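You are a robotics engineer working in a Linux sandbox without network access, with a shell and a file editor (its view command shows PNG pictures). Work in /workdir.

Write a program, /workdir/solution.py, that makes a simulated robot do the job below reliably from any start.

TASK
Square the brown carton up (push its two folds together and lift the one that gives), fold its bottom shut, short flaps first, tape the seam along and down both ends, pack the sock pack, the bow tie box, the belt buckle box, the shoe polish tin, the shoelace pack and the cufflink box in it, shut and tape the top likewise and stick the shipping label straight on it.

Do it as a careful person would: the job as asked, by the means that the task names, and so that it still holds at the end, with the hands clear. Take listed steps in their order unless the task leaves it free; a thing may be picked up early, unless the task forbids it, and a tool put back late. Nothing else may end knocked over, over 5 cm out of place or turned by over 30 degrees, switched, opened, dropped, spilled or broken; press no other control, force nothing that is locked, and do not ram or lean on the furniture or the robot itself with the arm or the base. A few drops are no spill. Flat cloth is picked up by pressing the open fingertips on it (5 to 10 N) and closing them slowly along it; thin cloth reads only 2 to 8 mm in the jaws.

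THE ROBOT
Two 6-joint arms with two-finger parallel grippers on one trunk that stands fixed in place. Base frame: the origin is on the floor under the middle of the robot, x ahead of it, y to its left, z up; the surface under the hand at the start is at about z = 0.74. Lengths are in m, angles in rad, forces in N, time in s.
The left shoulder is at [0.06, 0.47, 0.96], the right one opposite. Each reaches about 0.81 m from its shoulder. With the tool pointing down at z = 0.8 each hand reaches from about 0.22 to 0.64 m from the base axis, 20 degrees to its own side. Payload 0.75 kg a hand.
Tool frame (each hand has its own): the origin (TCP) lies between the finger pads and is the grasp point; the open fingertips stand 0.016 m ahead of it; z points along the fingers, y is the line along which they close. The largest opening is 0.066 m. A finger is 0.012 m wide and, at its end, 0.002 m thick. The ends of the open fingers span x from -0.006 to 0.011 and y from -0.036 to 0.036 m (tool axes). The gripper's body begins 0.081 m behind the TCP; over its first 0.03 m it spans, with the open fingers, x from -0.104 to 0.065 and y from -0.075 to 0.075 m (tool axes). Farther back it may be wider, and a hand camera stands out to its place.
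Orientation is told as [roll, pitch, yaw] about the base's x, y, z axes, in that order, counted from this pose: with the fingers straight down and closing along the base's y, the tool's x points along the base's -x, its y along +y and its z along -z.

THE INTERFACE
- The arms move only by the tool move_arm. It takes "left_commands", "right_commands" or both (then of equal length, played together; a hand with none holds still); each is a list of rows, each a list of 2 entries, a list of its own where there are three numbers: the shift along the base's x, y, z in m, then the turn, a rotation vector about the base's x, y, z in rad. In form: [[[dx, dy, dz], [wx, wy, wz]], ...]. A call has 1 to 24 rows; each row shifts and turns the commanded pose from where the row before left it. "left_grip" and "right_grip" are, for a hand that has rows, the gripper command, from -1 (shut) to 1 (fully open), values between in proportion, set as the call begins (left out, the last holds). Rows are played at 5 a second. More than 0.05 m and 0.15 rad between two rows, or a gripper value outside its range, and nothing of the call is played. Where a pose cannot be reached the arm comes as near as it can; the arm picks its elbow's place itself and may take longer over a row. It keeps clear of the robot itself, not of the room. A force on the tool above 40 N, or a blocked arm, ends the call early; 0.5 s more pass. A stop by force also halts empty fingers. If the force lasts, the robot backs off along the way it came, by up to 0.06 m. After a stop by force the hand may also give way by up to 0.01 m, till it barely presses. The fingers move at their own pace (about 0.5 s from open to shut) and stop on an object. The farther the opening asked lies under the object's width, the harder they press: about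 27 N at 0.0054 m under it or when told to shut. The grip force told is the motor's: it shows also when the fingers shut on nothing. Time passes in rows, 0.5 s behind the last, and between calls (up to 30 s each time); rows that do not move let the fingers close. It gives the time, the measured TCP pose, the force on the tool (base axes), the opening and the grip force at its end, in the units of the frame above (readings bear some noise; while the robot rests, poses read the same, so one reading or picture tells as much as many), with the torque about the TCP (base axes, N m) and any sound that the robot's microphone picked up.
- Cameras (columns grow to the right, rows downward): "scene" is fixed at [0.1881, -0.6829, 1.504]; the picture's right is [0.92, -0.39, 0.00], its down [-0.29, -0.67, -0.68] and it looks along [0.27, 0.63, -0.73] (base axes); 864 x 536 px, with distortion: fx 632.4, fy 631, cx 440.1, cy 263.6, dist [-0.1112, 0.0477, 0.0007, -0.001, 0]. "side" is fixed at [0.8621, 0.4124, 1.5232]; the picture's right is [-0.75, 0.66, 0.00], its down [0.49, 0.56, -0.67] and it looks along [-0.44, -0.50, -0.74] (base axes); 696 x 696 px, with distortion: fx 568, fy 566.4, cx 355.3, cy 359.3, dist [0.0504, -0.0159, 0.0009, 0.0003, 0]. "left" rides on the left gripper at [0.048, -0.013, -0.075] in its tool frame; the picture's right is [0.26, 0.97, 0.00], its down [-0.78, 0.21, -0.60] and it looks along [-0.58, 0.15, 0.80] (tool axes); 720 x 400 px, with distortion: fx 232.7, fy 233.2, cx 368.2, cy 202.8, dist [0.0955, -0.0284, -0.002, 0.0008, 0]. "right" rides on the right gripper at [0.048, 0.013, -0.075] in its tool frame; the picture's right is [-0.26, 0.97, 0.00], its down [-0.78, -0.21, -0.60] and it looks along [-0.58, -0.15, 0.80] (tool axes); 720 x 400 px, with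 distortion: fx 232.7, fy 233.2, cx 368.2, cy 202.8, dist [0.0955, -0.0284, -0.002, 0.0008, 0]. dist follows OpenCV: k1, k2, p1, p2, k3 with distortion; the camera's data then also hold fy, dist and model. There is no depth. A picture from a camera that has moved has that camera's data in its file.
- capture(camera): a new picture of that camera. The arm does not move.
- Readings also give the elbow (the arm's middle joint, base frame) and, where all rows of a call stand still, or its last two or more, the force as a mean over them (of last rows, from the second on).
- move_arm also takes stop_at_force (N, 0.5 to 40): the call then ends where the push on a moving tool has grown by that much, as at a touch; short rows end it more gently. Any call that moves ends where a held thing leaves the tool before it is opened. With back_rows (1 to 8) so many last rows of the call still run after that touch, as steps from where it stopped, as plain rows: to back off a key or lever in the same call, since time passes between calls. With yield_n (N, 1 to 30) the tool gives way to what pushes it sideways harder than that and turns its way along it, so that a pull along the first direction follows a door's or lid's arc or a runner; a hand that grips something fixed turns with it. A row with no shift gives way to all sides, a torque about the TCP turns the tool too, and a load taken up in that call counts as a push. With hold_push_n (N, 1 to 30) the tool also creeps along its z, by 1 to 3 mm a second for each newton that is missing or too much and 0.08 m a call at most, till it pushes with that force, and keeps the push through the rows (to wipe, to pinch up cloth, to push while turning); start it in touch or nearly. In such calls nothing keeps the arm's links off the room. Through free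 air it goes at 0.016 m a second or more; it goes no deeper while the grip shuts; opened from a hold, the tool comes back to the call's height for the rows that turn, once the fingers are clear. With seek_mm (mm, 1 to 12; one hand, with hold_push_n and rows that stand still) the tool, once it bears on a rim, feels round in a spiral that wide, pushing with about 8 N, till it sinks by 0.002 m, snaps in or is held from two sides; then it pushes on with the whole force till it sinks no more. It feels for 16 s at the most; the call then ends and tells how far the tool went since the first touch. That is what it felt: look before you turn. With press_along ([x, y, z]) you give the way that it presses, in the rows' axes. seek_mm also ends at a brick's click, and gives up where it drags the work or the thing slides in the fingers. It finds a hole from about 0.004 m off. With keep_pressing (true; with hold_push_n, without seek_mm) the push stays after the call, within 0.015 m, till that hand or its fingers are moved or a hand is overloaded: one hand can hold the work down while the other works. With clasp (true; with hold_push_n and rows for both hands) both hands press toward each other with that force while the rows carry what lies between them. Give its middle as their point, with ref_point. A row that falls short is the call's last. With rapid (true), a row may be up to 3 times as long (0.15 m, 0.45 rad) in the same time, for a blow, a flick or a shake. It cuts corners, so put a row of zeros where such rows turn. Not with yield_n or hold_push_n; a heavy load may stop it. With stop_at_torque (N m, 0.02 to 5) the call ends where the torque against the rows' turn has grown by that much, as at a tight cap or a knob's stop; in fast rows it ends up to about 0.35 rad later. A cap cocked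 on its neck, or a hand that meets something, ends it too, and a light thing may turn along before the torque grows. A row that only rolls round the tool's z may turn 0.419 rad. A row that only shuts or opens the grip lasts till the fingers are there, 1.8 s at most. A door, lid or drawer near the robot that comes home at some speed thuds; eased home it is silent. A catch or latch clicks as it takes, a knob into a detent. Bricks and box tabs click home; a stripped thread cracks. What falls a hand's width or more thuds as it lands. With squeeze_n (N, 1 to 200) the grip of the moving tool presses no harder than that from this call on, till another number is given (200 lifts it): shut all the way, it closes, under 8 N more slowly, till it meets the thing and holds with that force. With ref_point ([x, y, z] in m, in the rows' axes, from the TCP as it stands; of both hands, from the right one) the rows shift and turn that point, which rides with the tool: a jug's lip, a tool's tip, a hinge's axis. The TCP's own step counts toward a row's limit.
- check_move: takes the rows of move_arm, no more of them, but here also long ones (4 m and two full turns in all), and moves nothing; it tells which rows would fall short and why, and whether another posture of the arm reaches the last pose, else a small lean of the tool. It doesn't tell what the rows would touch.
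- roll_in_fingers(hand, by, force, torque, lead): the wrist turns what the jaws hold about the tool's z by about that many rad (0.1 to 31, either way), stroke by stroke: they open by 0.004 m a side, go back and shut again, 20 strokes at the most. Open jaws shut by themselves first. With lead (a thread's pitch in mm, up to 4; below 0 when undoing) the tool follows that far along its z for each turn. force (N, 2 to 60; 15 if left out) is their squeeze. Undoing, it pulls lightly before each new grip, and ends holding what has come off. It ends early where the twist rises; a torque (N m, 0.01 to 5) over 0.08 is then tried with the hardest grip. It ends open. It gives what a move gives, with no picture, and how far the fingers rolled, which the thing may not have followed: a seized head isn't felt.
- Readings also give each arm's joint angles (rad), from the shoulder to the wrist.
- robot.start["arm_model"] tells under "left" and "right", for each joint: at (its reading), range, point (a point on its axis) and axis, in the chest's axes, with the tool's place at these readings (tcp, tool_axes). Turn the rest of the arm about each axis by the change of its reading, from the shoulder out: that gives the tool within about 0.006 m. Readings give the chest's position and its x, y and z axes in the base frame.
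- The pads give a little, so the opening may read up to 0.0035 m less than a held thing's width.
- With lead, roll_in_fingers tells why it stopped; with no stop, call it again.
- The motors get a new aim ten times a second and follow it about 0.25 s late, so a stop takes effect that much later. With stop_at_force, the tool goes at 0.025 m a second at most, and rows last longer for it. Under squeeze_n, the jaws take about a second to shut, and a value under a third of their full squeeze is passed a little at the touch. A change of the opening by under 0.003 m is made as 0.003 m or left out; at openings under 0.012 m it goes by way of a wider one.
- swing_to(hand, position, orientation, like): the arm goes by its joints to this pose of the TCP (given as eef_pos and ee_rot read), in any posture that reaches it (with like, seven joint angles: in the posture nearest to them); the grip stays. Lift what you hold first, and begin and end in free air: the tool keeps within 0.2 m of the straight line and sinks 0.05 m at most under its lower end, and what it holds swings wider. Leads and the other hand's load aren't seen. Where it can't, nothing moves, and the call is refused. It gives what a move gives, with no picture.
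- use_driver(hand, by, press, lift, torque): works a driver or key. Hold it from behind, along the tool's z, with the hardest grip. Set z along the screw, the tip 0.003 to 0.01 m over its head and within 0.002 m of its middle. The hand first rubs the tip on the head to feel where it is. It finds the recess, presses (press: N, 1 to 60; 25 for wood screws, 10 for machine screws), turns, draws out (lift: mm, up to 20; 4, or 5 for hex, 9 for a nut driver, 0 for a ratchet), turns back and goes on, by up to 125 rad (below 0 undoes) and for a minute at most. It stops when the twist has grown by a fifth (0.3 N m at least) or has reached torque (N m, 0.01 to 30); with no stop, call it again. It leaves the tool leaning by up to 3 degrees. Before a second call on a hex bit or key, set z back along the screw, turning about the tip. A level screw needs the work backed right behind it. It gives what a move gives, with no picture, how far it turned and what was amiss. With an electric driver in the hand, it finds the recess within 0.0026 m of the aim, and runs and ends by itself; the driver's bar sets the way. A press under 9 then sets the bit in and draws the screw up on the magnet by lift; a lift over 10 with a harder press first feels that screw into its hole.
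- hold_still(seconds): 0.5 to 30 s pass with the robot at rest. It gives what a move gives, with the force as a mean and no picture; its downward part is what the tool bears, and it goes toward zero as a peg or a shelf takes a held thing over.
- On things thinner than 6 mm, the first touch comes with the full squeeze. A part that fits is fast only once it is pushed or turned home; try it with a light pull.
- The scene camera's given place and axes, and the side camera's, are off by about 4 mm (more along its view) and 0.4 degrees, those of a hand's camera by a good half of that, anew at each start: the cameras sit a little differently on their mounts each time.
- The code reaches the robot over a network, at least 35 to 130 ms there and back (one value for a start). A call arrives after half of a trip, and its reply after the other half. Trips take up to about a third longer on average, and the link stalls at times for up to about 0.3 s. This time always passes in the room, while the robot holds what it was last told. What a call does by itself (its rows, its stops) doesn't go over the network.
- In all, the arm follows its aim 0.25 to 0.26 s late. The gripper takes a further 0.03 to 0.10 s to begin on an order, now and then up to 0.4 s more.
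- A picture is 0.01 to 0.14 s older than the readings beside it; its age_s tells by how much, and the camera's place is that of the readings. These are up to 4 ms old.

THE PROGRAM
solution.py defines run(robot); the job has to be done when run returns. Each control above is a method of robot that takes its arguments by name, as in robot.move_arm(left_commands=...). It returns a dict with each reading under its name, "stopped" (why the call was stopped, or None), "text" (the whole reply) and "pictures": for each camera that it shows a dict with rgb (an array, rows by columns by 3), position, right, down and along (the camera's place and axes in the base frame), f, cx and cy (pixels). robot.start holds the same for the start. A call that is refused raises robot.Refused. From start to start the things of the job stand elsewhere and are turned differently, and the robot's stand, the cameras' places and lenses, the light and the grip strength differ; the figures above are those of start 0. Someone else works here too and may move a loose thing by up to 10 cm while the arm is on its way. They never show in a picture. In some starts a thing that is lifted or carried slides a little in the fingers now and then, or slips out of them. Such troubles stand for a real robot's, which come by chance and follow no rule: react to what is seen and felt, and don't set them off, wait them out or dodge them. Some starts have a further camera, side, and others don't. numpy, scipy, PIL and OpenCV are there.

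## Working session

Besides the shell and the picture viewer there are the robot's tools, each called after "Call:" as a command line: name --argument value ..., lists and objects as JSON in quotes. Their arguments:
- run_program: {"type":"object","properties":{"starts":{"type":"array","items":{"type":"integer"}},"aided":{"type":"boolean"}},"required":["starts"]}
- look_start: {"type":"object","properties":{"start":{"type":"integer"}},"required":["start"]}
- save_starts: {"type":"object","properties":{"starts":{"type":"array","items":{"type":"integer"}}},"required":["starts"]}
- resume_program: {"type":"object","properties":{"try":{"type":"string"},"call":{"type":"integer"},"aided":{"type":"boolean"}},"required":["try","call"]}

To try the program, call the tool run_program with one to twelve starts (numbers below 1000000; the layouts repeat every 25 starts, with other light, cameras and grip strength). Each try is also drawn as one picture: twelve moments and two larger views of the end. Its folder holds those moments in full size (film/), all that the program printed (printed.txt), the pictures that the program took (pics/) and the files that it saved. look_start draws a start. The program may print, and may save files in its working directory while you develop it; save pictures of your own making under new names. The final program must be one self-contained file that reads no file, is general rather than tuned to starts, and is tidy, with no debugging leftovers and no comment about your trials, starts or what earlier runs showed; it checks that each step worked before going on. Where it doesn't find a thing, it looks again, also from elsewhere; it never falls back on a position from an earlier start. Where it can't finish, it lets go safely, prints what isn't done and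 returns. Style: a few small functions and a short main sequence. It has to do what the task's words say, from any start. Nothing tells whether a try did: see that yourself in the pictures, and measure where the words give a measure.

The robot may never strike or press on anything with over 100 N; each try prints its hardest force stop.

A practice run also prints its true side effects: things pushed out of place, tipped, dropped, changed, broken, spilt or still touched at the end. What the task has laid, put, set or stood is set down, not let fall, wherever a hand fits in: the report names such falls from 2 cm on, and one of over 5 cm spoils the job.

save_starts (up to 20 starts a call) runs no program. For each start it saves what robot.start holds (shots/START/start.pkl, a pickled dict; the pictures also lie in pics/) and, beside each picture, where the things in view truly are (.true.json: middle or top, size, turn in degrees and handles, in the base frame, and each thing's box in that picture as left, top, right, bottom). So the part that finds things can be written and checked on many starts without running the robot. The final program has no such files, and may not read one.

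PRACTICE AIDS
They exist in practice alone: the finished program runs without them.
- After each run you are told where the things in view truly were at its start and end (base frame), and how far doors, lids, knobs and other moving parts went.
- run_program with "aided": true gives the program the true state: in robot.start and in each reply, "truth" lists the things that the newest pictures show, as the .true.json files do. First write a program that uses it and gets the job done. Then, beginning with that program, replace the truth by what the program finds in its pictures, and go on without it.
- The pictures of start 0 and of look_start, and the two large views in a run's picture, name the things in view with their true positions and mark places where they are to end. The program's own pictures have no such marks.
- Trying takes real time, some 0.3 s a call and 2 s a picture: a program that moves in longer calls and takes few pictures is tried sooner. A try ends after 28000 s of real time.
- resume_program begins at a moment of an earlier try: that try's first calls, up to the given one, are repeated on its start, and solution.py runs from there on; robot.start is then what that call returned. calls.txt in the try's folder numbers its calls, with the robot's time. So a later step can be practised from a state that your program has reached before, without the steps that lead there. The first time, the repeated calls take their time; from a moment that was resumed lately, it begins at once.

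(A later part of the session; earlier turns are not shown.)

```bash
cd /workdir; cat src/a_geometry.py src/b_arm.py src/c_plan.py
```

```text
"""Set up a folding carton, tape its bottom, pack it, tape its top and label it.

Poses are pairs (position, axes) in the base frame, solids are triples (middle, axes, half sizes), and a place is
x, y and a heading on the table. Both arms and the cameras are first calibrated on the flat carton's outline.
"""
import copy
import cv2
import numpy as np
from scipy import ndimage
from scipy.optimize import least_squares, minimize
from scipy.spatial.transform import Rotation
SECTION='Geometry'
X,Y,Z=np.eye(3); NO_PUSH=np.zeros(3); DOWN=np.diag([-1.,1,-1]); TABLE=0.74; rad=np.radians
class Trouble(Exception):
    """Something that keeps a step from being done."""
class Unreachable(Trouble):
    """A pose or a way that an arm cannot take."""
def rx(a): c,s=np.cos(a),np.sin(a); return np.array([[1,0,0],[0,c,-s],[0,s,c]])
def ry(a): c,s=np.cos(a),np.sin(a); return np.array([[c,0,s],[0,1,0],[-s,0,c]])
def rz(a): c,s=np.cos(a),np.sin(a); return np.array([[c,-s,0],[s,c,0],[0,0,1]])
def rv(vector): return Rotation.from_rotvec(vector).as_matrix()
def turn_of(M): return Rotation.from_matrix(M).as_rotvec()
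def norm(v): return np.linalg.norm(v,axis=-1)
def unit(v): return np.asarray(v,float)/norm(v)
def ramp(x,zero,one): return np.clip((x-zero)/(one-zero),0,1)
def wrap(angle,period=2*np.pi): return (angle+period/2)%period-period/2
def spot(place,height=0): return np.array([place[0],place[1],TABLE+height])
def tool(z,y):
    """Axes with the given z and a y as near as may be to the given one."""
    z=unit(z); y=unit(y-z*np.dot(y,z)); return np.column_stack([np.cross(y,z),y,z])
def up(pose,height): return pose[0]+Z*height,pose[1]
def block(low,high): return np.add(low,high)/2,np.eye(3),np.subtract(high,low)/2
def corners(solid): return solid[0]+CORNERS*solid[2]@solid[1].T
def stack(solids): return tuple(np.array(part) for part in zip(*solids))
def gaps(spheres,stacked):
    """Distance of each sphere (x, y, z, radius) from each of the stacked solids."""
    middles,axes,halves=stacked; out=np.abs(np.einsum('sbi,bij->sbj',spheres[:,None,:3]-middles,axes))-halves
    return norm(np.maximum(out,0))+np.minimum(out.max(2),0)-spheres[:,3:]
def footing(solid,others):
    """Distance of a solid's footprint from some upright solids."""
    grid=np.array([[x,y,0] for x in np.linspace(-1,1,5) for y in np.linspace(-1,1,5)]); points=spot(solid[0],0.003)+grid*solid[2]@solid[1].T
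    return gaps(np.column_stack([points,np.zeros(len(points))]),stack(others)).min()
SECTION='The arms'
SIDE={'left':-1,'right':1}; UPPER_ARM=np.array([0.05955,0,0.3]); FOREARM=0.3; WRIST=0.1997; FLANGE=np.array([[0,0,1.],[0,1,0],[-1,0,0]])
LOW=np.array([-3.054,-1.815,0.035,-3.054,-1.833,-3.054]); HIGH=np.array([3.054,1.222,3.107,3.054,2.199,3.054])
PARK=np.array([-0.1,-0.35,1.9,0,1.4,0])
NOTE='How far each joint trails its aim through friction (rad) and gives under load (rad per N m).'
FRICTION=np.array([5.,13,10,5,3,7])*0.001; GIVE=np.array([12.5,6,4,13,7,20])*0.001; MOST_BIAS=GIVE*[5,6,4,1.5,2,0.5]
def shoulder(hand): return np.array([0.06,-0.47*SIDE[hand],0.96])
def chain(hand,q):
    """The tool's pose, and a point on each joint's axis with that axis."""
    side=SIDE[hand]; base=shoulder(hand); A=rz(side*q[0]); B=A@ry(q[1]); C=B@ry(q[2]-np.pi/2); D=C@rx(side*q[3]); E=D@ry(q[4]); F=E@rx(side*q[5])
    elbow=base+B@UPPER_ARM; wrist=elbow+C[:,0]*FOREARM; axes=[side*A[:,2],A[:,1],B[:,1],side*C[:,0],D[:,1],side*E[:,0]]
    return wrist+F[:,0]*WRIST,F@FLANGE,np.array([base,base,elbow,wrist,wrist,wrist]),np.array(axes)
def inverse(hand,p,M,near):
    """The joints for a tool pose, with the wrist flipped the way that is nearer to `near`."""
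    side=SIDE[hand]; wrist=p-M[:,2]*WRIST-shoulder(hand); upper=norm(UPPER_ARM); far=min(norm(wrist),upper+FOREARM-0.0001)
    crook=np.arctan2(UPPER_ARM[0],UPPER_ARM[2]); inner=np.arccos(np.clip((upper**2+far**2-FOREARM**2)/(2*upper*far),-1,1))
    yaw=np.arctan2(wrist[1],wrist[0]); lift=np.arctan2(norm(wrist[:2]),wrist[2])-inner-crook
    elbow=np.pi-np.arccos((upper**2+FOREARM**2-far**2)/(2*upper*FOREARM))+crook
    W=(rz(yaw)@ry(lift+elbow-np.pi/2)).T@M@FLANGE.T; bend=np.arccos(np.clip(W[0,0],-1,1))
    both=[np.array([side*yaw,lift,elbow,side*np.arctan2(k*W[1,0],-k*W[2,0]),k*bend,side*np.arctan2(k*W[0,1],k*W[0,2])]) for k in (1,-1)]
    return min(both,key=lambda q:np.abs(q-near).sum())
def told_pose(reply,hand): return np.array(reply[hand+'_eef_pos']),Rotation.from_euler('xyz',reply[hand+'_ee_rot']).as_matrix()@DOWN
class Arm:
    """One soft arm: where it is meant to be (q), how it is off (errors), and what it holds and pushes with."""
    def __init__(s,name,reply):
        s.name=name; s.errors=np.zeros(18); s.grip=1; s.halt(reply); s.let_go()
    def read(s,reply): return inverse(s.name,*told_pose(reply,s.name),np.delete(reply[s.name+'_joint angles'],2))
    def halt(s,reply):
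        """Take up from wherever the arm has been stopped."""
        s.q=s.read(reply); s.sent=told_pose(reply,s.name); s.in_step=False; s.way=np.zeros(6); s.pushed=NO_PUSH; s.relax()
    def relax(s): s.push=NO_PUSH; s.give=np.zeros(3); s.bias=np.zeros(6)
    def let_go(s): s.held=np.zeros((0,4)); s.lever=np.zeros(3); s.load=np.zeros(3),0
    def pose(s,q=None,errors=None):
        """The tool's true pose; the errors are the joints' offsets and the shoulder's shift and turn."""
        errors=s.errors if errors is None else errors; p,M=chain(s.name,(s.q if q is None else q)+errors[:6])[:2]; base=shoulder(s.name); B=rv(errors[9:12])
        return base+B@(p-base)+errors[6:9],B@M
    def solve(s,pose,near):
        base=shoulder(s.name); B=rv(s.errors[9:12]).T
        q=inverse(s.name,base+B@(pose[0]-s.errors[6:9]-base),B@pose[1],near+s.errors[:6])-s.errors[:6]
        if (q<LOW+0.03).any() or (q>HIGH-0.03).any() or q[2]<0.5: raise Unreachable(f'the {s.name} hand cannot reach {pose[0].round(2)}')
        return q
    def follow(s,pose,last):
        """Joints for a pose close by; where the wrist is straight they give up a little of its turn."""
        try:
            q=s.solve(pose,last)
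            if np.abs(q-last).max()<0.3: return q
        except Unreachable:
            if abs(last[4])>0.3: raise
        q=last
        for _ in range(7):
            p,M=s.pose(q); points,axes=chain(s.name,q+s.errors[:6])[2:]; miss=pose[0]-p; twist=turn_of(pose[1]@M.T)
            J=np.vstack([np.cross(axes,p-points).T*1000,axes.T*60,np.eye(6)*3])
            q=np.clip(q+np.linalg.lstsq(J,np.r_[miss*1000,twist*60,(last-q)*3],rcond=None)[0],LOW+0.03,HIGH-0.03)
        if norm(miss)>0.002 or norm(twist)>0.06: raise Unreachable(f'the {s.name} hand cannot pass {pose[0].round(2)}')
        return q
    def track(s,poses,step=0.03,q=None):
        """Joints along straight lines through the poses."""
        q=s.q if q is None else q; path=[]
        for (p,M),goal in zip([s.pose(q)]+poses,poses):
            shift=goal[0]-p; turn=turn_of(goal[1]@M.T); n=int(max(norm(shift)/step,norm(turn)/0.1))+1
            for k in range(1,n+1): q=s.follow((p+shift*k/n,rv(turn*k/n)@M),q); path.append(q)
        return path
    def sweep(s,goal): return list(np.linspace(s.q,goal,int(np.abs(goal-s.q).max()/0.1)+2)[1:])
    def aim(s,q,part=1):
        """The pose to command so that the arm comes to q in spite of friction, weight and its push."""
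        s.way=np.clip(s.way+(q-s.q)/0.002,-1,1); s.q=q; p,M,points,axes=chain(s.name,q); force=s.pushed*(1-part)+s.push*part
        if part==1: s.pushed=s.push
        def torque(at,force): return np.cross(axes,p+M@at-points)@force
        lead=torque(-0.1*Z,Z)*[0,0.055,0,0.16,0.12,0]+GIVE*(torque(s.load[0],Z*s.load[1])+torque(s.lever,force))
        return chain(s.name,np.clip(q+FRICTION*s.way+s.bias+lead,LOW+0.005,HIGH-0.005))[:2]
class Rig:
    """The robot with both its arms. Moves take each hand's way under that hand's name."""
    def __init__(s,robot):
        s.robot=robot; s.reply=robot.start; s.arms={hand:Arm(hand,s.reply) for hand in SIDE}; s.left,s.right=s.arms.values(); s.scene_errors=np.zeros(6)
    def call(s,name,**arguments):
        s.reply=getattr(s.robot,name)(**arguments); return s.reply
    def other(s,arm): return s.left if arm is s.right else s.right
    def at(s,arm): return arm.pose(arm.read(s.reply))
    def width(s,arm): return s.reply[arm.name+'_width']
    def wait(s,seconds): s.call('hold_still',seconds=seconds)
    def play(s,**paths):
        """Go through lists of joints; tells whether nothing stopped the arms."""
        n=max(map(len,paths.values())); rows={hand:[] for hand in paths}
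        for k in range(n):
            steps={}
            for hand,path in paths.items():
                arm=s.arms[hand]; p,M=arm.aim(path[min(k,len(path)-1)],(k+1)/n); steps[hand]=np.array([p-arm.sent[0],turn_of(M@arm.sent[1].T)]); arm.sent=p,M
            parts=int(max((norm(step)/[0.049,0.148]).max() for step in steps.values()))+1
            for hand,step in steps.items(): rows[hand]+=[(step/parts).tolist()]*parts
        for k in range(0,len(rows[hand]),24):
            reply=s.call('move_arm',**{hand+'_commands':rows[hand][k:k+24] for hand in paths},**{hand+'_grip':s.arms[hand].grip for hand in paths})
            if reply['stopped'] or 'out of reach' in reply['text']:
                for hand in paths: s.arms[hand].halt(reply)
                return False
        return True
    def grip(s,arm,grip):
        """Move the fingers and return their opening."""
        arm.grip=grip; s.play(**{arm.name:[arm.q]*5}); return s.width(arm)
    def go(s,step=0.015,**ways):
        """Go straight to a pose, or through a list of poses."""
        return s.play(**{hand:s.arms[hand].track(way if isinstance(way,list) else [way],step) for hand,way in ways.items()})
    def settle(s,*arms,within=0.002):
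        """Make up for what the resting arms are off."""
        for _ in range(3):
            todo={}
            for arm in arms:
                lag=arm.q-arm.read(s.reply); (p,M),(p_now,M_now)=arm.pose(),s.at(arm); big=np.abs(lag)>0.0015
                if norm(p-p_now)>within or norm(turn_of(M@M_now.T))>5*within:
                    arm.bias+=np.clip(lag,-0.03,0.03)*big; arm.way=np.where(big&(arm.way*lag<0),0.7*np.sign(lag),arm.way); todo[arm.name]=[arm.q]
            if not todo or not s.play(**todo): return
    def servo(s,**ways):
        """Go through lists of steps (pose, push, normal), a call each, making up for what the soft joints have lagged.
        Where a normal is given the hand keeps its push along it and finds its own place."""
        for steps in zip(*ways.values()):
            steps={s.arms[hand]:step for hand,step in zip(ways,steps)}
            for arm,step in steps.items(): arm.push=step[1]
            if not s.go(0.012,**{arm.name:(step[0][0]+arm.give,step[0][1]) for arm,step in steps.items()}): return False
            for arm,((p,M),_,*normals) in steps.items():
                p_now,M_now=s.at(arm)
                for normal in normals:
                    arm.give=np.clip(arm.give+normal*(normal@(p_now-p-arm.give+(M_now-M)@arm.lever)),-0.02,0.02); arm.q=arm.follow((p+arm.give,M),arm.q)
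                lag=arm.q-arm.read(s.reply); arm.bias=np.clip(arm.bias+0.7*lag*(np.abs(lag)>0.0015),-MOST_BIAS,MOST_BIAS)
        return True
    def steer(s,**ways):
        """Servo through poses in free air."""
        return s.servo(**{hand:[(pose,NO_PUSH) for pose in way] for hand,way in ways.items()})
    def swing(s,arm,q):
        """Let the robot itself take an arm to these joints, which also brings the commanded pose back in step."""
        before=arm.q; p,M=arm.aim(q); angles=Rotation.from_matrix(M@DOWN.T).as_euler('xyz')
        try: reply=s.call('swing_to',hand=arm.name,position=p.tolist(),orientation=angles.tolist(),like=np.insert(q,2,0).tolist())
        except s.robot.Refused: arm.q=before; return s.play(**{arm.name:arm.sweep(q)})
        arm.sent=p,M; arm.in_step=True
        if reply['stopped']: arm.halt(reply)
        return arm.in_step
    def slew(s,arm,goal):
        """Straight move of the joints; rows cannot pass a straight wrist, so that stretch is swung."""
        path=arm.sweep(goal); least=0.12 if min(arm.q[4],goal[4])>0.12 else 0.3
        while path:
            bent=[abs(q[4])>least for q in path]
            if bent[0] and abs(arm.q[4])>least and arm.in_step: n=(bent+[False]).index(False); fine=s.play(**{arm.name:path[:n]})
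            else: n=min((bent+[True]).index(True)+1,len(path),10); fine=s.swing(arm,path[n-1])
            if not fine: return False
            if np.abs(arm.read(s.reply)-arm.q).max()>0.5 and abs(arm.q[4])>0.12: arm.halt(s.reply); return False
            path=path[n:]
        return True
    def shoot(s,name): return View(s,name,s.robot.capture(camera=name)['pictures'][name])
SECTION='Ways through free air'
NOTE='Spheres (x, y, z, radius) that cover a finger and the rest of the hand, in tool axes.'
FINGER=np.array([[.002,.002,.012,.005],[.001,.005,-.002,.010],[0,.008,-.02,.016],[.012,.011,-.043,.016],[-.012,.011,-.043,.016],[0,.01,-.065,.021]])
PALM=np.array([[0,y,-.086,.023] for y in (-.058,-.03,0,.03,.058)]+[[0,0,-.115,.04],[0,.03,-.115,.028],[0,-.03,-.115,.028],[0,0,-.16,.035],[0,0,-.2,.042],[-.094,0,-.112,.033],[-.055,0,-.125,.02],[.055,0,-.08,.016],[.04,0,-.095,.016]])
FINGERTIPS=np.array([[x,y,0.016] for x in (-0.004,0.007) for y in (-0.002,0.002)]); TIP=FINGERTIPS.mean(0)
NOTE="The layer of things on the table, what stands behind it, and the robot's own deck."
ROOM=[block([-1,-2,0],[2,2,.82]),block([.69,-2,0],[2,2,1.06]),block([-.5,-.62,0],[.16,.62,.83])]
WRISTS=np.array([[0,0,1.5,*wrist] for wrist in [(0,1,0),(0,-1,0),(2,-1,-2),(2,1,-2),(-2,1,2),(-2,-1,2),(3,1,0),(-3,1,0),(2,1,2),(-2,1,-2)]])
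def poke(point,normal,M):
    """Pose in which the shut fingertips, turned as M, touch a point of a face."""
    return point-M@TIP-normal*((FINGERTIPS-TIP)@M.T@normal).min(),M
def attitude(spin,across,along):
    """Axes of a hand that points down, spun by some degrees and slanted by two slopes."""
    return tool([across,along,-1],rz(rad(spin))@Y)
def raised(arm,pose,height):
    """A pose above the given one, leant towards the shoulder if the arm needs that."""
    axis=unit(np.cross(pose[0]-shoulder(arm.name),Z))
    for lean in np.arange(0,0.7,0.1):
        p,M=pose[0]+Z*height,rv(axis*lean)@pose[1]
        if norm(p-M[:,2]*WRIST-shoulder(arm.name))<0.58: break
    return p,M
def body(arm,q,grip=None):
    """Spheres that cover the arm, its hand and what the hand holds."""
    p,M,points,_=chain(arm.name,q+arm.errors[:6]); finger=FINGER+[0,0.0165*((arm.grip if grip is None else grip)+1),0,0]
    hand=np.vstack([finger,finger*[1,-1,1,1],PALM,arm.held]); links=np.vstack([np.linspace(points[2],points[3],7)[:-1],np.linspace(points[2],points[0],7)[1:4]])
    return np.vstack([np.column_stack([p+hand[:,:3]@M.T,hand[:,3]]),np.column_stack([links,np.full(len(links),0.042)])])
def room_for(arm,pose,stacked,grip):
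    """How far the arm keeps from the solids at a pose, less a little if its elbow or wrist is nearly straight."""
    for near in WRISTS[:3]:
        try: q=arm.solve(pose,near)
        except Unreachable: continue
        return min(gaps(body(arm,q,grip),stacked).min(),0.012)-0.01*ramp(q[2],0.9,0.5)-0.01*ramp(abs(q[4]),0.5,0.1)
    return -1
def join(start,goal,clear):
    """Grow a random tree of clear joint moves from either end until the two meet."""
    trees=[[[start]],[[goal]]]; chance=np.random.default_rng(0); low=LOW+[1.6,.7,.55,.05,2.2 if min(start[4],goal[4])>0 else .05,.05]
    for k in range(1500):
        q=start+(goal-start)*chance.random()+chance.normal([0,-.25,0,0,0,0],np.array([.3,.35,.3,.5,.5,.5])*(1+k/300)); q=np.clip(q,low,HIGH-[1,.05,.3,.05,.05,.05])
        near=min(trees[k%2],key=lambda way:np.abs(way[-1]-q).sum()); q=near[-1]+(q-near[-1])*min(1,chance.uniform(0.15,1.5)/np.abs(q-near[-1]).max())
        if clear(near[-1],q):
            trees[k%2].append(near+[q]); far=min(trees[1-k%2],key=lambda way:np.abs(way[-1]-q).sum())
            if clear(q,far[-1]): return (near+[q]+far[::-1])[::1-2*(k%2)]
    raise Unreachable('there is no free way for the arm')
def route(arm,goal,other,solids):
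    """Corners of a joint path to the goal that keeps clear of the solids and of the other arm."""
    stacked=stack(ROOM+solids); them=body(other,other.q)
    def room(q):
        mine=body(arm,q); return np.append(gaps(mine,stacked).min(0),(norm(mine[:,None,:3]-them[:,:3])-mine[:,3:]-them[:,3]).min()-0.015)
    ends=[(q,room(q)) for q in (arm.q,goal)]
    def free(q): return (room(q)>=np.min([np.minimum(0.025,there-0.004+0.03*np.abs(q-end).max()) for end,there in ends],0)).all()
    def clear(a,b):
        n=int(np.abs((b-a)*[1,1,1,.5,.6,.35]).max()/0.035)+1
        return all(free(a+(b-a)*k/n) for k in sorted(range(1,n+1),key=lambda k:-(k&-k)))
    if clear(arm.q,goal): return [goal]
    way=join(arm.q,goal,clear)
    for _ in range(2):
        rest=[q for a,b in zip(way,way[1:]) for q in ((a+b)/2,b)]; way=way[:1]
        while rest:
            k=next(k for k in reversed(range(len(rest))) if k==0 or clear(way[-1],rest[k])); way.append(rest[k]); rest=rest[k+1:]
    return way[1:]
def posture(arm,poses,fits=lambda path:True):
    """Joints for the first of the poses from which all of them can be followed."""
    seen=[]; paths=[]; trouble=Unreachable(f'the {arm.name} arm has no fit posture')
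    for near in WRISTS:
        try:
            q=arm.solve(poses[0],near)
            if not any(np.allclose(q,other) for other in seen): seen.append(q); paths.append(np.array([q]+arm.track(poses[1:],q=q)))
        except Unreachable as why: trouble=why
    paths=list(filter(fits,paths))
    if not paths: raise trouble
    return min(paths,key=lambda path:np.abs(np.diff(path,axis=0)).sum()+0.3*np.abs(path[0]-arm.q).sum()+0.5*np.abs(path[:,3]).max())[0]
def travel(rig,arm,goal,solids,grip=None):
    """Bring an arm through free air to some joints, or to the start of a list of poses."""
    q=posture(arm,goal) if isinstance(goal,list) else goal; arm.relax()
    if grip is not None and grip!=arm.grip: rig.grip(arm,grip)
    for _ in range(4):
        if np.allclose(arm.q,q) or all(rig.slew(arm,corner) for corner in route(arm,q,rig.other(arm),solids)): return
    raise Unreachable(f'the {arm.name} arm is held up on its way')
```

```bash
cd /workdir; cat src/f_survey.py src/g_goods.py
```

```text
SECTION='Finding one\'s bearings'
ARM_SIGMA=np.array([.015,.015,.015,.05,.05,.04]+[.008]*6+[.002]*3+[.004]*3); SCENE_SIGMA=np.array([.005]*3+[.006]*3)
ALL_ROUND=[(0.10,0,0.33,0),(0.12,0.1,0.28,1.3),(0.22,0.12,0.24,0.3),(0.26,0,0.22,0),(0.22,-0.12,0.24,-0.3),(0.12,-0.1,0.28,-1.3),(0,0,0.27,-2.2)]
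SPYING=[(0.04,0.06,0.32,0),(0.06,-0.06,0.32,1.2)]
GRID=np.moveaxis(np.mgrid[0.2:0.699:0.005,-0.7:0.699:0.005,TABLE+0.002:TABLE+0.1:0.02],0,-1)
class Job:
    """The robot and what it knows about the table."""
    def __init__(s,robot):
        s.rig=Rig(robot); s.box=None; s.gun=None; s.label=None; s.goods=[]; s.clutter=[]
    def around(s,*but):
        """Everything on the table as solids, but for some things."""
        things=[thing for thing in (s.gun,s.label,*s.goods) if thing and thing.place is not None and thing not in but]
        return s.clutter+[solid for thing in things for solid in thing.solids()]+(s.box.boards() if s.box and s.box not in but else [])
    def large(s,but):
        """The solids that may hide a thing or be taken for it."""
        return s.box.boards()+[solid for thing in (s.gun,s.label) if thing.place is not None and thing is not but for solid in thing.solids()]
    def look_at_box(s,corner_range=4,flap_range=10,hands=SIDE):
        """Find the carton again, if need be from more sides."""
        target=spot(s.box.place,s.box.rim()*0.7 if s.box.upright else 0.08*np.sin(s.box.corner)); views=[]
        for stands in ([(0.27,0.12,0.25,0),(0.27,-0.12,0.25,0)],[(0.18,0,0.33,0),(0.35,0,0.2,0)]):
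            for hand in hands: views+=look(s.rig,s.rig.arms[hand],target,stands,s.around()); s.park(s.rig.arms[hand])
            views.append(s.rig.shoot('scene'))
            if s.box.find(views,corner_range,flap_range): return
            corner_range*=3; flap_range*=2
        raise Trouble('the carton does not look as it should')
    def look_for(s,thing,arm):
        """Find a thing again from where the hand is, and failing that from further places; tells how far it has moved."""
        before=thing.place; views=[s.rig.shoot(arm.name),s.rig.shoot('scene')]
        for dx,dy in ((0,0),(0,0.15),(0,-0.15),(-0.1,0),(0.1,0),(0,0.3),(0,-0.3)):
            if thing.find(views,s.large(thing),s.edge,0.14 if len(views)<5 else 1): return norm(thing.place[:2]-before[:2])+(len(views)>2)
            views+=look(s.rig,arm,spot(before)+[dx,dy,0],SPYING,s.around())
        raise Trouble(f'the {thing.name} is lost')
    def park(s,*arms):
        for arm in arms or s.rig.arms.values(): travel(s.rig,arm,PARK,s.around())
def find_flat(views):
    """The flat carton's rough place."""
    def parts(x): return [(CARD,[corners((spot(x,0.005),rz(x[2]),[TALL/2+FLAP,(LONG+SHORT)/2,0.001]))])]
    guesses=[(*xy,heading) for view in views for xy in view.blobs(CARD,0,0.02,0.2) for heading in rad([-60,-30,0,30,60,90])]
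    place,share=match(views,parts,guesses,[0.02,0.02,0.1])
    if share<0.5: return None
    box=Carton([*place[:2],wrap(place[2],np.pi)]); box.corner=FLAT; return box
def calibrate(rig,box,views):
    """Find the errors of both arms and of the cameras, and the flat carton's place, from its outline in all the views."""
    share_of={'left':slice(3,21),'right':slice(21,39),'scene':slice(39,45)}
    def model(x): return box.boards(np.r_[x[:3],FLAT,np.zeros(4)]),[view.correct(x[share_of[view.name]]) for view in views]
    x,share=fit_outline(np.r_[box.place,np.zeros(42)],np.r_[0.02,0.02,0.05,ARM_SIGMA,ARM_SIGMA,SCENE_SIGMA],model,(35,20,8,4,3))
    if share>0.6: box.place=x[:3]; rig.left.errors,rig.right.errors,rig.scene_errors=(x[part] for part in share_of.values())
    return share>0.6
def get_bearings(job):
    rig=job.rig; views=[View(rig,name,rig.reply['pictures'][name]) for name in ('scene',*SIDE)]; job.park()
    for attempt in range(3):
        views+=[rig.shoot('scene')]; box=find_flat(views); middle=spot(box.place if box else (0.45,0.15-0.3*attempt)); views=[]
        for arm in (rig.right,rig.left): views+=look(rig,arm,middle,ALL_ROUND,[]); job.park(arm)
        views+=[rig.shoot('scene')]
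        if box and calibrate(rig,box,views): job.box=box; return views
    raise Trouble('the flat carton was not found')
def look_over(job):
    rig=job.rig; views=[]
    for arm,targets in ((rig.right,[(0.5,-0.55)]),(rig.left,[(0.38,0),(0.58,0.05),(0.58,0.25),(0.38,0.2),(0.38,0.4),(0.58,0.45)])):
        for target in targets: views+=look(rig,arm,spot(target),SPYING,job.around())
        job.park(arm)
    return views
def survey(job):
    views=get_bearings(job); views+=look_over(job); take_stock(job,views)
def take_stock(job,views):
    heights=carve(views); job.edge=GRID[np.argmax((heights[:,40:-40]==0).mean(1)>0.3),0,0,0]; job.gun,job.label,job.goods=Gun(),Label(),shopping_list()
    for thing in (job.gun,job.label,*job.goods):
        if not thing.find(views,job.large(thing),job.edge): raise Trouble(f'the {thing.name} was not found')
    map_clutter(job,heights)
def carve(views):
    """For each spot of the grid, the height up to which no two views show the bare table through it."""
    points=GRID.reshape(-1,3); votes=0
    for view in views:
        _,saturation,value=view.hsv(); votes+=view.sees(points)&(view.sample(((saturation<0.13)&(value>0.6)).astype(np.float32),points)>0.9)
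    return 0.02*np.cumprod(votes.reshape(GRID.shape[:3])<2,axis=2).sum(2)
def map_clutter(job,heights):
    """Whatever else stands on the table, as blocks."""
    floor=GRID[:,:,0].reshape(-1,3); job.clutter=[]; known=stack([(spot(middle),M,half) for middle,M,half in job.around()])
    heights[(gaps(np.column_stack([floor,np.full(len(floor),0.014)]),known).min(1).reshape(heights.shape)<0)|(GRID[:,:,0,0]<job.edge+0.01)]=0
    tiles=(heights*ndimage.binary_opening(heights>0,np.ones((2,2)))).reshape(50,2,140,2).max((1,3))
    while tiles.any():
        i,j=np.argwhere(tiles)[0]; height=tiles[i,j]; wide=np.argmin(np.append(tiles[i,j:]==height,False)); deep=np.argmin(np.append((tiles[i:,j:j+wide]==height).all(1),False))
        low=np.array([0.1975+0.01*i,-0.7025+0.01*j,TABLE]); job.clutter.append(block(low,low+[0.01*deep,0.01*wide,height])); tiles[i:i+deep,j:j+wide]=0
SECTION='Handling the goods'
LEAN=rad(24)
def opening(width): return float(min(1,2*width/0.066-1))
def back_off(pose,far): return pose[0]-pose[1][:,2]*far,pose[1]
def grasp(good,foot,K,lean):
    """Hand pose that holds a good by its upper half; foot is the middle of its underside, K its axes."""
    M=K@ry(-lean)@DOWN; return foot+K@Z*(good.size[2]-0.007)-M@[0.001,0,0.009],M
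def gape(good,spin):
    """The gripper command that clears a good; one that is grasped askew turns as the fingers close."""
    skew=0 if good.round else abs(wrap(spin,np.pi/2)); return opening(good.size[1]/np.cos(skew)+0.022*np.tan(skew)+0.016)
def grasp_room(arm,good,place,spin,lean,stacked): return room_for(arm,grasp(good,spot(place),rz(place[2]+spin),lean),stacked,gape(good,spin))
def grasps(arm,good,place,leans,stacked):
    """Room, spin and lean of the grasps of a good at that place, the roomiest first."""
    spins=np.arange(0,6.28,np.pi/6 if good.round else np.pi/2 if good.size[0]<0.055 else np.pi); most=(0.06-good.size[1])*20
    return sorted([(grasp_room(arm,good,place,spin+skew,lean,stacked)-0.005*abs(lean-LEAN)-0.006*abs(skew),spin+skew,lean)
                   for lean in leans for spin in spins for skew in np.array([0,-0.5,0.5,-1,1])*most],reverse=True)
def slide(rig,arm,start,goal,solids):
    """Press a fingertip on the top of something and draw it along; the fingers' backs grip well. Tells whether it could."""
    stacked=stack(solids); choices=[]
    for lean in rad([20,30,40,50]):
        for M in [rz(heading)@ry(-lean)@DOWN@rz(roll) for heading in np.arange(0,6.28,np.pi/8) for roll in rad([80,-80])]:
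            ends=[poke(point,Z,M) for point in (start,goal)]; choices.append((min(room_for(arm,pose,stacked,-1) for pose in ends)-0.01*abs(lean-0.6),ends))
    for room,(first,last) in sorted(choices,key=lambda choice:-choice[0]):
        if room<-0.004: break
        try: q=posture(arm,[raised(arm,first,0.05),first,last,raised(arm,last,0.05)])
        except Unreachable: continue
        travel(rig,arm,q,solids,-1); rig.steer(**{arm.name:[up(first,0.02),up(first,0.006)]}); points=np.linspace(first[0],last[0],2+int(norm(goal-start)/0.025))
        rig.servo(**{arm.name:[((point,first[1]),-5*Z,Z) for point in [points[0],*points]]}); arm.relax(); rig.go(**{arm.name:[up(last,0.01),raised(arm,last,0.05)]})
        return True
    return False
def free_up(job,arm,good,leans):
    """Slide a good the shortest free way to where it can be grasped; tells whether there is one."""
    solids=job.around(good); stacked=stack(solids); top=spot(good.place,good.size[2]); ways=[rz(heading)@X for heading in np.arange(0,6.28,np.pi/8)]
    for far in np.arange(0.015,0.25,0.015):
        ways=[way for way in ways if job.edge+0.04<(top+way*far)[0]<0.64 and footing(good.solids(good.place+way*far)[0],solids)>0.004]
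        for room,*way in sorted([(grasps(arm,good,good.place+way*far,leans,stacked)[0][0],*way) for way in ways],reverse=True):
            if room<0.004: break
            for hand in job.rig.arms.values():
                if slide(job.rig,hand,top,top+np.array(way)*far,solids): good.place=good.place+np.array(way)*far; job.park(job.rig.right); return True
    return False
def grasp_way(arm,good,spin,lean):
    """From where the hand's camera sees a good, down on to it, and up with it."""
    pose=grasp(good,spot(good.place),rz(good.place[2]+spin),lean); return [back_off(pose,0.09),raised(arm,pose,0.03),pose,raised(arm,pose,0.07)]
def plan_grasp(job,arm,good,leans):
    for room,spin,lean in grasps(arm,good,good.place,leans,stack(job.around(good))):
        if room<-0.003: break
        try: return posture(arm,grasp_way(arm,good,spin,lean)),spin,lean
        except Unreachable: continue
def holding(rig,arm,good): return abs(rig.width(arm)+0.002-good.size[1])<0.009
def take(job,arm,good,leans):
    """Pick a good up from the table; returns the lean of the grasp, or None if other things leave no room for it."""
    rig=job.rig
    for _ in range(8):
        plan=plan_grasp(job,arm,good,leans)
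        if not plan:
            if not free_up(job,arm,good,leans): return None
            job.look_for(good,arm); continue
        q,spin,lean=plan; heading=good.place[2]; wide=gape(good,spin); travel(rig,arm,q,job.around(),wide); moved=job.look_for(good,arm)
        turned=0 if good.round else wrap(good.place[2]-heading,np.pi/2 if good.size[0]<0.055 else np.pi); spin+=heading+turned-good.place[2]
        if moved>0.012 or abs(turned)>0.2: continue
        way=grasp_way(arm,good,spin,lean); rig.steer(**{arm.name:way[1:3]}); rig.settle(arm); rig.grip(arm,-1); arm.relax()
        if holding(rig,arm,good) and rig.go(**{arm.name:way[3]}) and holding(rig,arm,good):
            arm.held=np.array([[*ry(lean)@[x*(good.size[0]/2-0.015),0,good.size[2]/2-0.007]+Z*0.009,0.026] for x in (-1,0,1)]); return lean
        rig.grip(arm,wide); rig.go(**{arm.name:way[0]}); job.look_for(good,arm)
    raise Trouble(f'the {good.name} could not be picked up')
def set_down(job,arm,good,way):
    """Bring the held good down a way, let it go and come back; tells whether it was held to the end."""
    rig=job.rig; travel(rig,arm,way,job.around(good))
    held=holding(rig,arm,good); arm.let_go()
    if held:
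        rig.steer(**{arm.name:way[1:]}); held=holding(rig,arm,good); rig.grip(arm,opening(good.size[1]+0.014)); arm.relax(); rig.go(0.02,**{arm.name:way[-2::-1]})
    return held
def area(place,low,high): middle,_,half=block([*low,0],[*high,0.1]); return spot(place)+rz(place[2])@middle,rz(place[2]),half
def free_place(job,arm,good,zone,lean):
    """A place outside the zone at which a good has room, can be grasped again, and leaves room for the fingers at the others."""
    fingers=[area(other.place,[-0.015,-other.size[1]/2-0.012],[0.015,other.size[1]/2+0.012]) for other in job.goods if other is not good and not other.round]
    solids=job.around(good,job.box)+zone+fingers; stacked=stack(job.around(good,job.box)+Carton(BENCH,True,True).boards()); places=[]
    grid=np.mgrid[job.edge+0.035:0.63:0.012,-0.1:0.65:0.012].reshape(2,-1).T
    for xy in grid[gaps(np.array([[*spot(xy,0.003),good.size[1]/2+0.006] for xy in grid]),stack(solids)).min(1)>0]:
        away=np.arctan2(*(xy-shoulder(arm.name)[:2])[::-1])
        for place in [np.r_[xy,away+turn] for turn in rad([0,-25,25,-50,50,-80,80])]:
            room=min(footing(good.solids(place)[0],solids),0.012)
            if room>0.004: places.append((min(room,*[grasp_room(arm,good,place,0,each,stacked) for each in {lean,LEAN}])-0.02*norm(xy-good.place[:2])-0.002*abs(place[2]-away),place))
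    if not places or max(room for room,_ in places)<-0.01: raise Trouble(f'there is no room to put the {good.name} aside')
    return max(places,key=lambda entry:entry[0])[1]
def put_aside(job,good,zone):
    """Move a good out of a zone; tells whether there was room to pick it up."""
    arm=job.rig.left; lean=take(job,arm,good,rad([24,12,36,48]))
    if lean is None: return False
    place=free_place(job,arm,good,zone,lean); pose=grasp(good,spot(place),rz(place[2]),lean)
    if set_down(job,arm,good,[back_off(pose,0.09),raised(arm,pose,0.03),up(pose,0.001)]): good.place=place
    job.look_for(good,arm); job.park(arm); return True
def make_way(job,good,zone):
    """Put a neighbour of a hemmed-in good further off."""
    away=np.arctan2(*(good.place[:2]-shoulder('left')[:2])[::-1]); zone=zone+[area([*good.place[:2],away],[-0.16,-0.08],[0.07,0.08])]
    near=sorted([other for other in job.goods if other is not good and footing(other.solids()[0],zone[-1:])<0],key=lambda other:norm(other.place[:2]-good.place[:2]))
    if not any(put_aside(job,other,zone) for other in near): raise Trouble(f'there is no room to grasp the {good.name}')
def clear(job,zone):
    """Put aside the goods that lie in a zone or where the carton is worked on, and if possible those that it would hide."""
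    left=job.rig.left; zone=zone+[area(BENCH,[-0.11,-0.145],[0.11,0.145]),area(LYING,[-0.155,-0.14],[0.075,0.14])]
    later=stack(job.around(job.box,*job.goods)+Carton(BENCH,True,True).boards())
    for _ in range(16):
        inside=[good for good in job.goods if footing(good.solids()[0],zone)<0]
        hidden=[good for good in job.goods if good not in inside and good.place[1]<0.12 and grasps(left,good,good.place,[LEAN],later)[0][0]<-0.002]
        inside.sort(key=lambda good:-min(grasps(left,good,good.place,[LEAN],stack(job.around(good)))[0][0],0.003)-0.001*good.size[0])
        if any(put_aside(job,good,zone) for good in inside+hidden): continue
        if not inside: return
        make_way(job,inside[0],zone)
    raise Trouble('the goods could not be put out of the way')
def stow_way(arm,box,good,level):
    """The way down on to a good's stack in the middle of the carton, where the short flaps do not sweep."""
    K=rz(box.place[2]); tilted=K@ry(-good.row*good.tilt)@rz(-np.pi/2); edge=spot(box.place,level)+K@X*good.row*(0.036-good.size[1]/2)
    pose=grasp(good,edge+tilted@Y*good.row*good.size[1]/2,tilted,LEAN); top=box.rim()+FLAP+0.02-level
    return [raised(arm,pose,top),raised(arm,pose,top/2),up(pose,0.025),up(pose,0.002)]
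def stow(job,good,level):
    arm=job.rig.left
    for _ in range(7):
        if take(job,arm,good,[LEAN]) is None: make_way(job,good,[area(job.box.place,[-0.11,-0.145],[0.11,0.145])])
        elif set_down(job,arm,good,stow_way(arm,job.box,good,level)): return
        else: job.look_for(good,arm)
    raise Trouble(f'the {good.name} could not be packed')
def pack(job):
    levels={-1:0.009,1:0.009}
    while job.goods:
        good=job.goods[0]; stow(job,good,levels[good.row]); levels[good.row]+=good.size[2]; job.goods.remove(good); job.rig.shoot('left')
    job.look_at_box()
```

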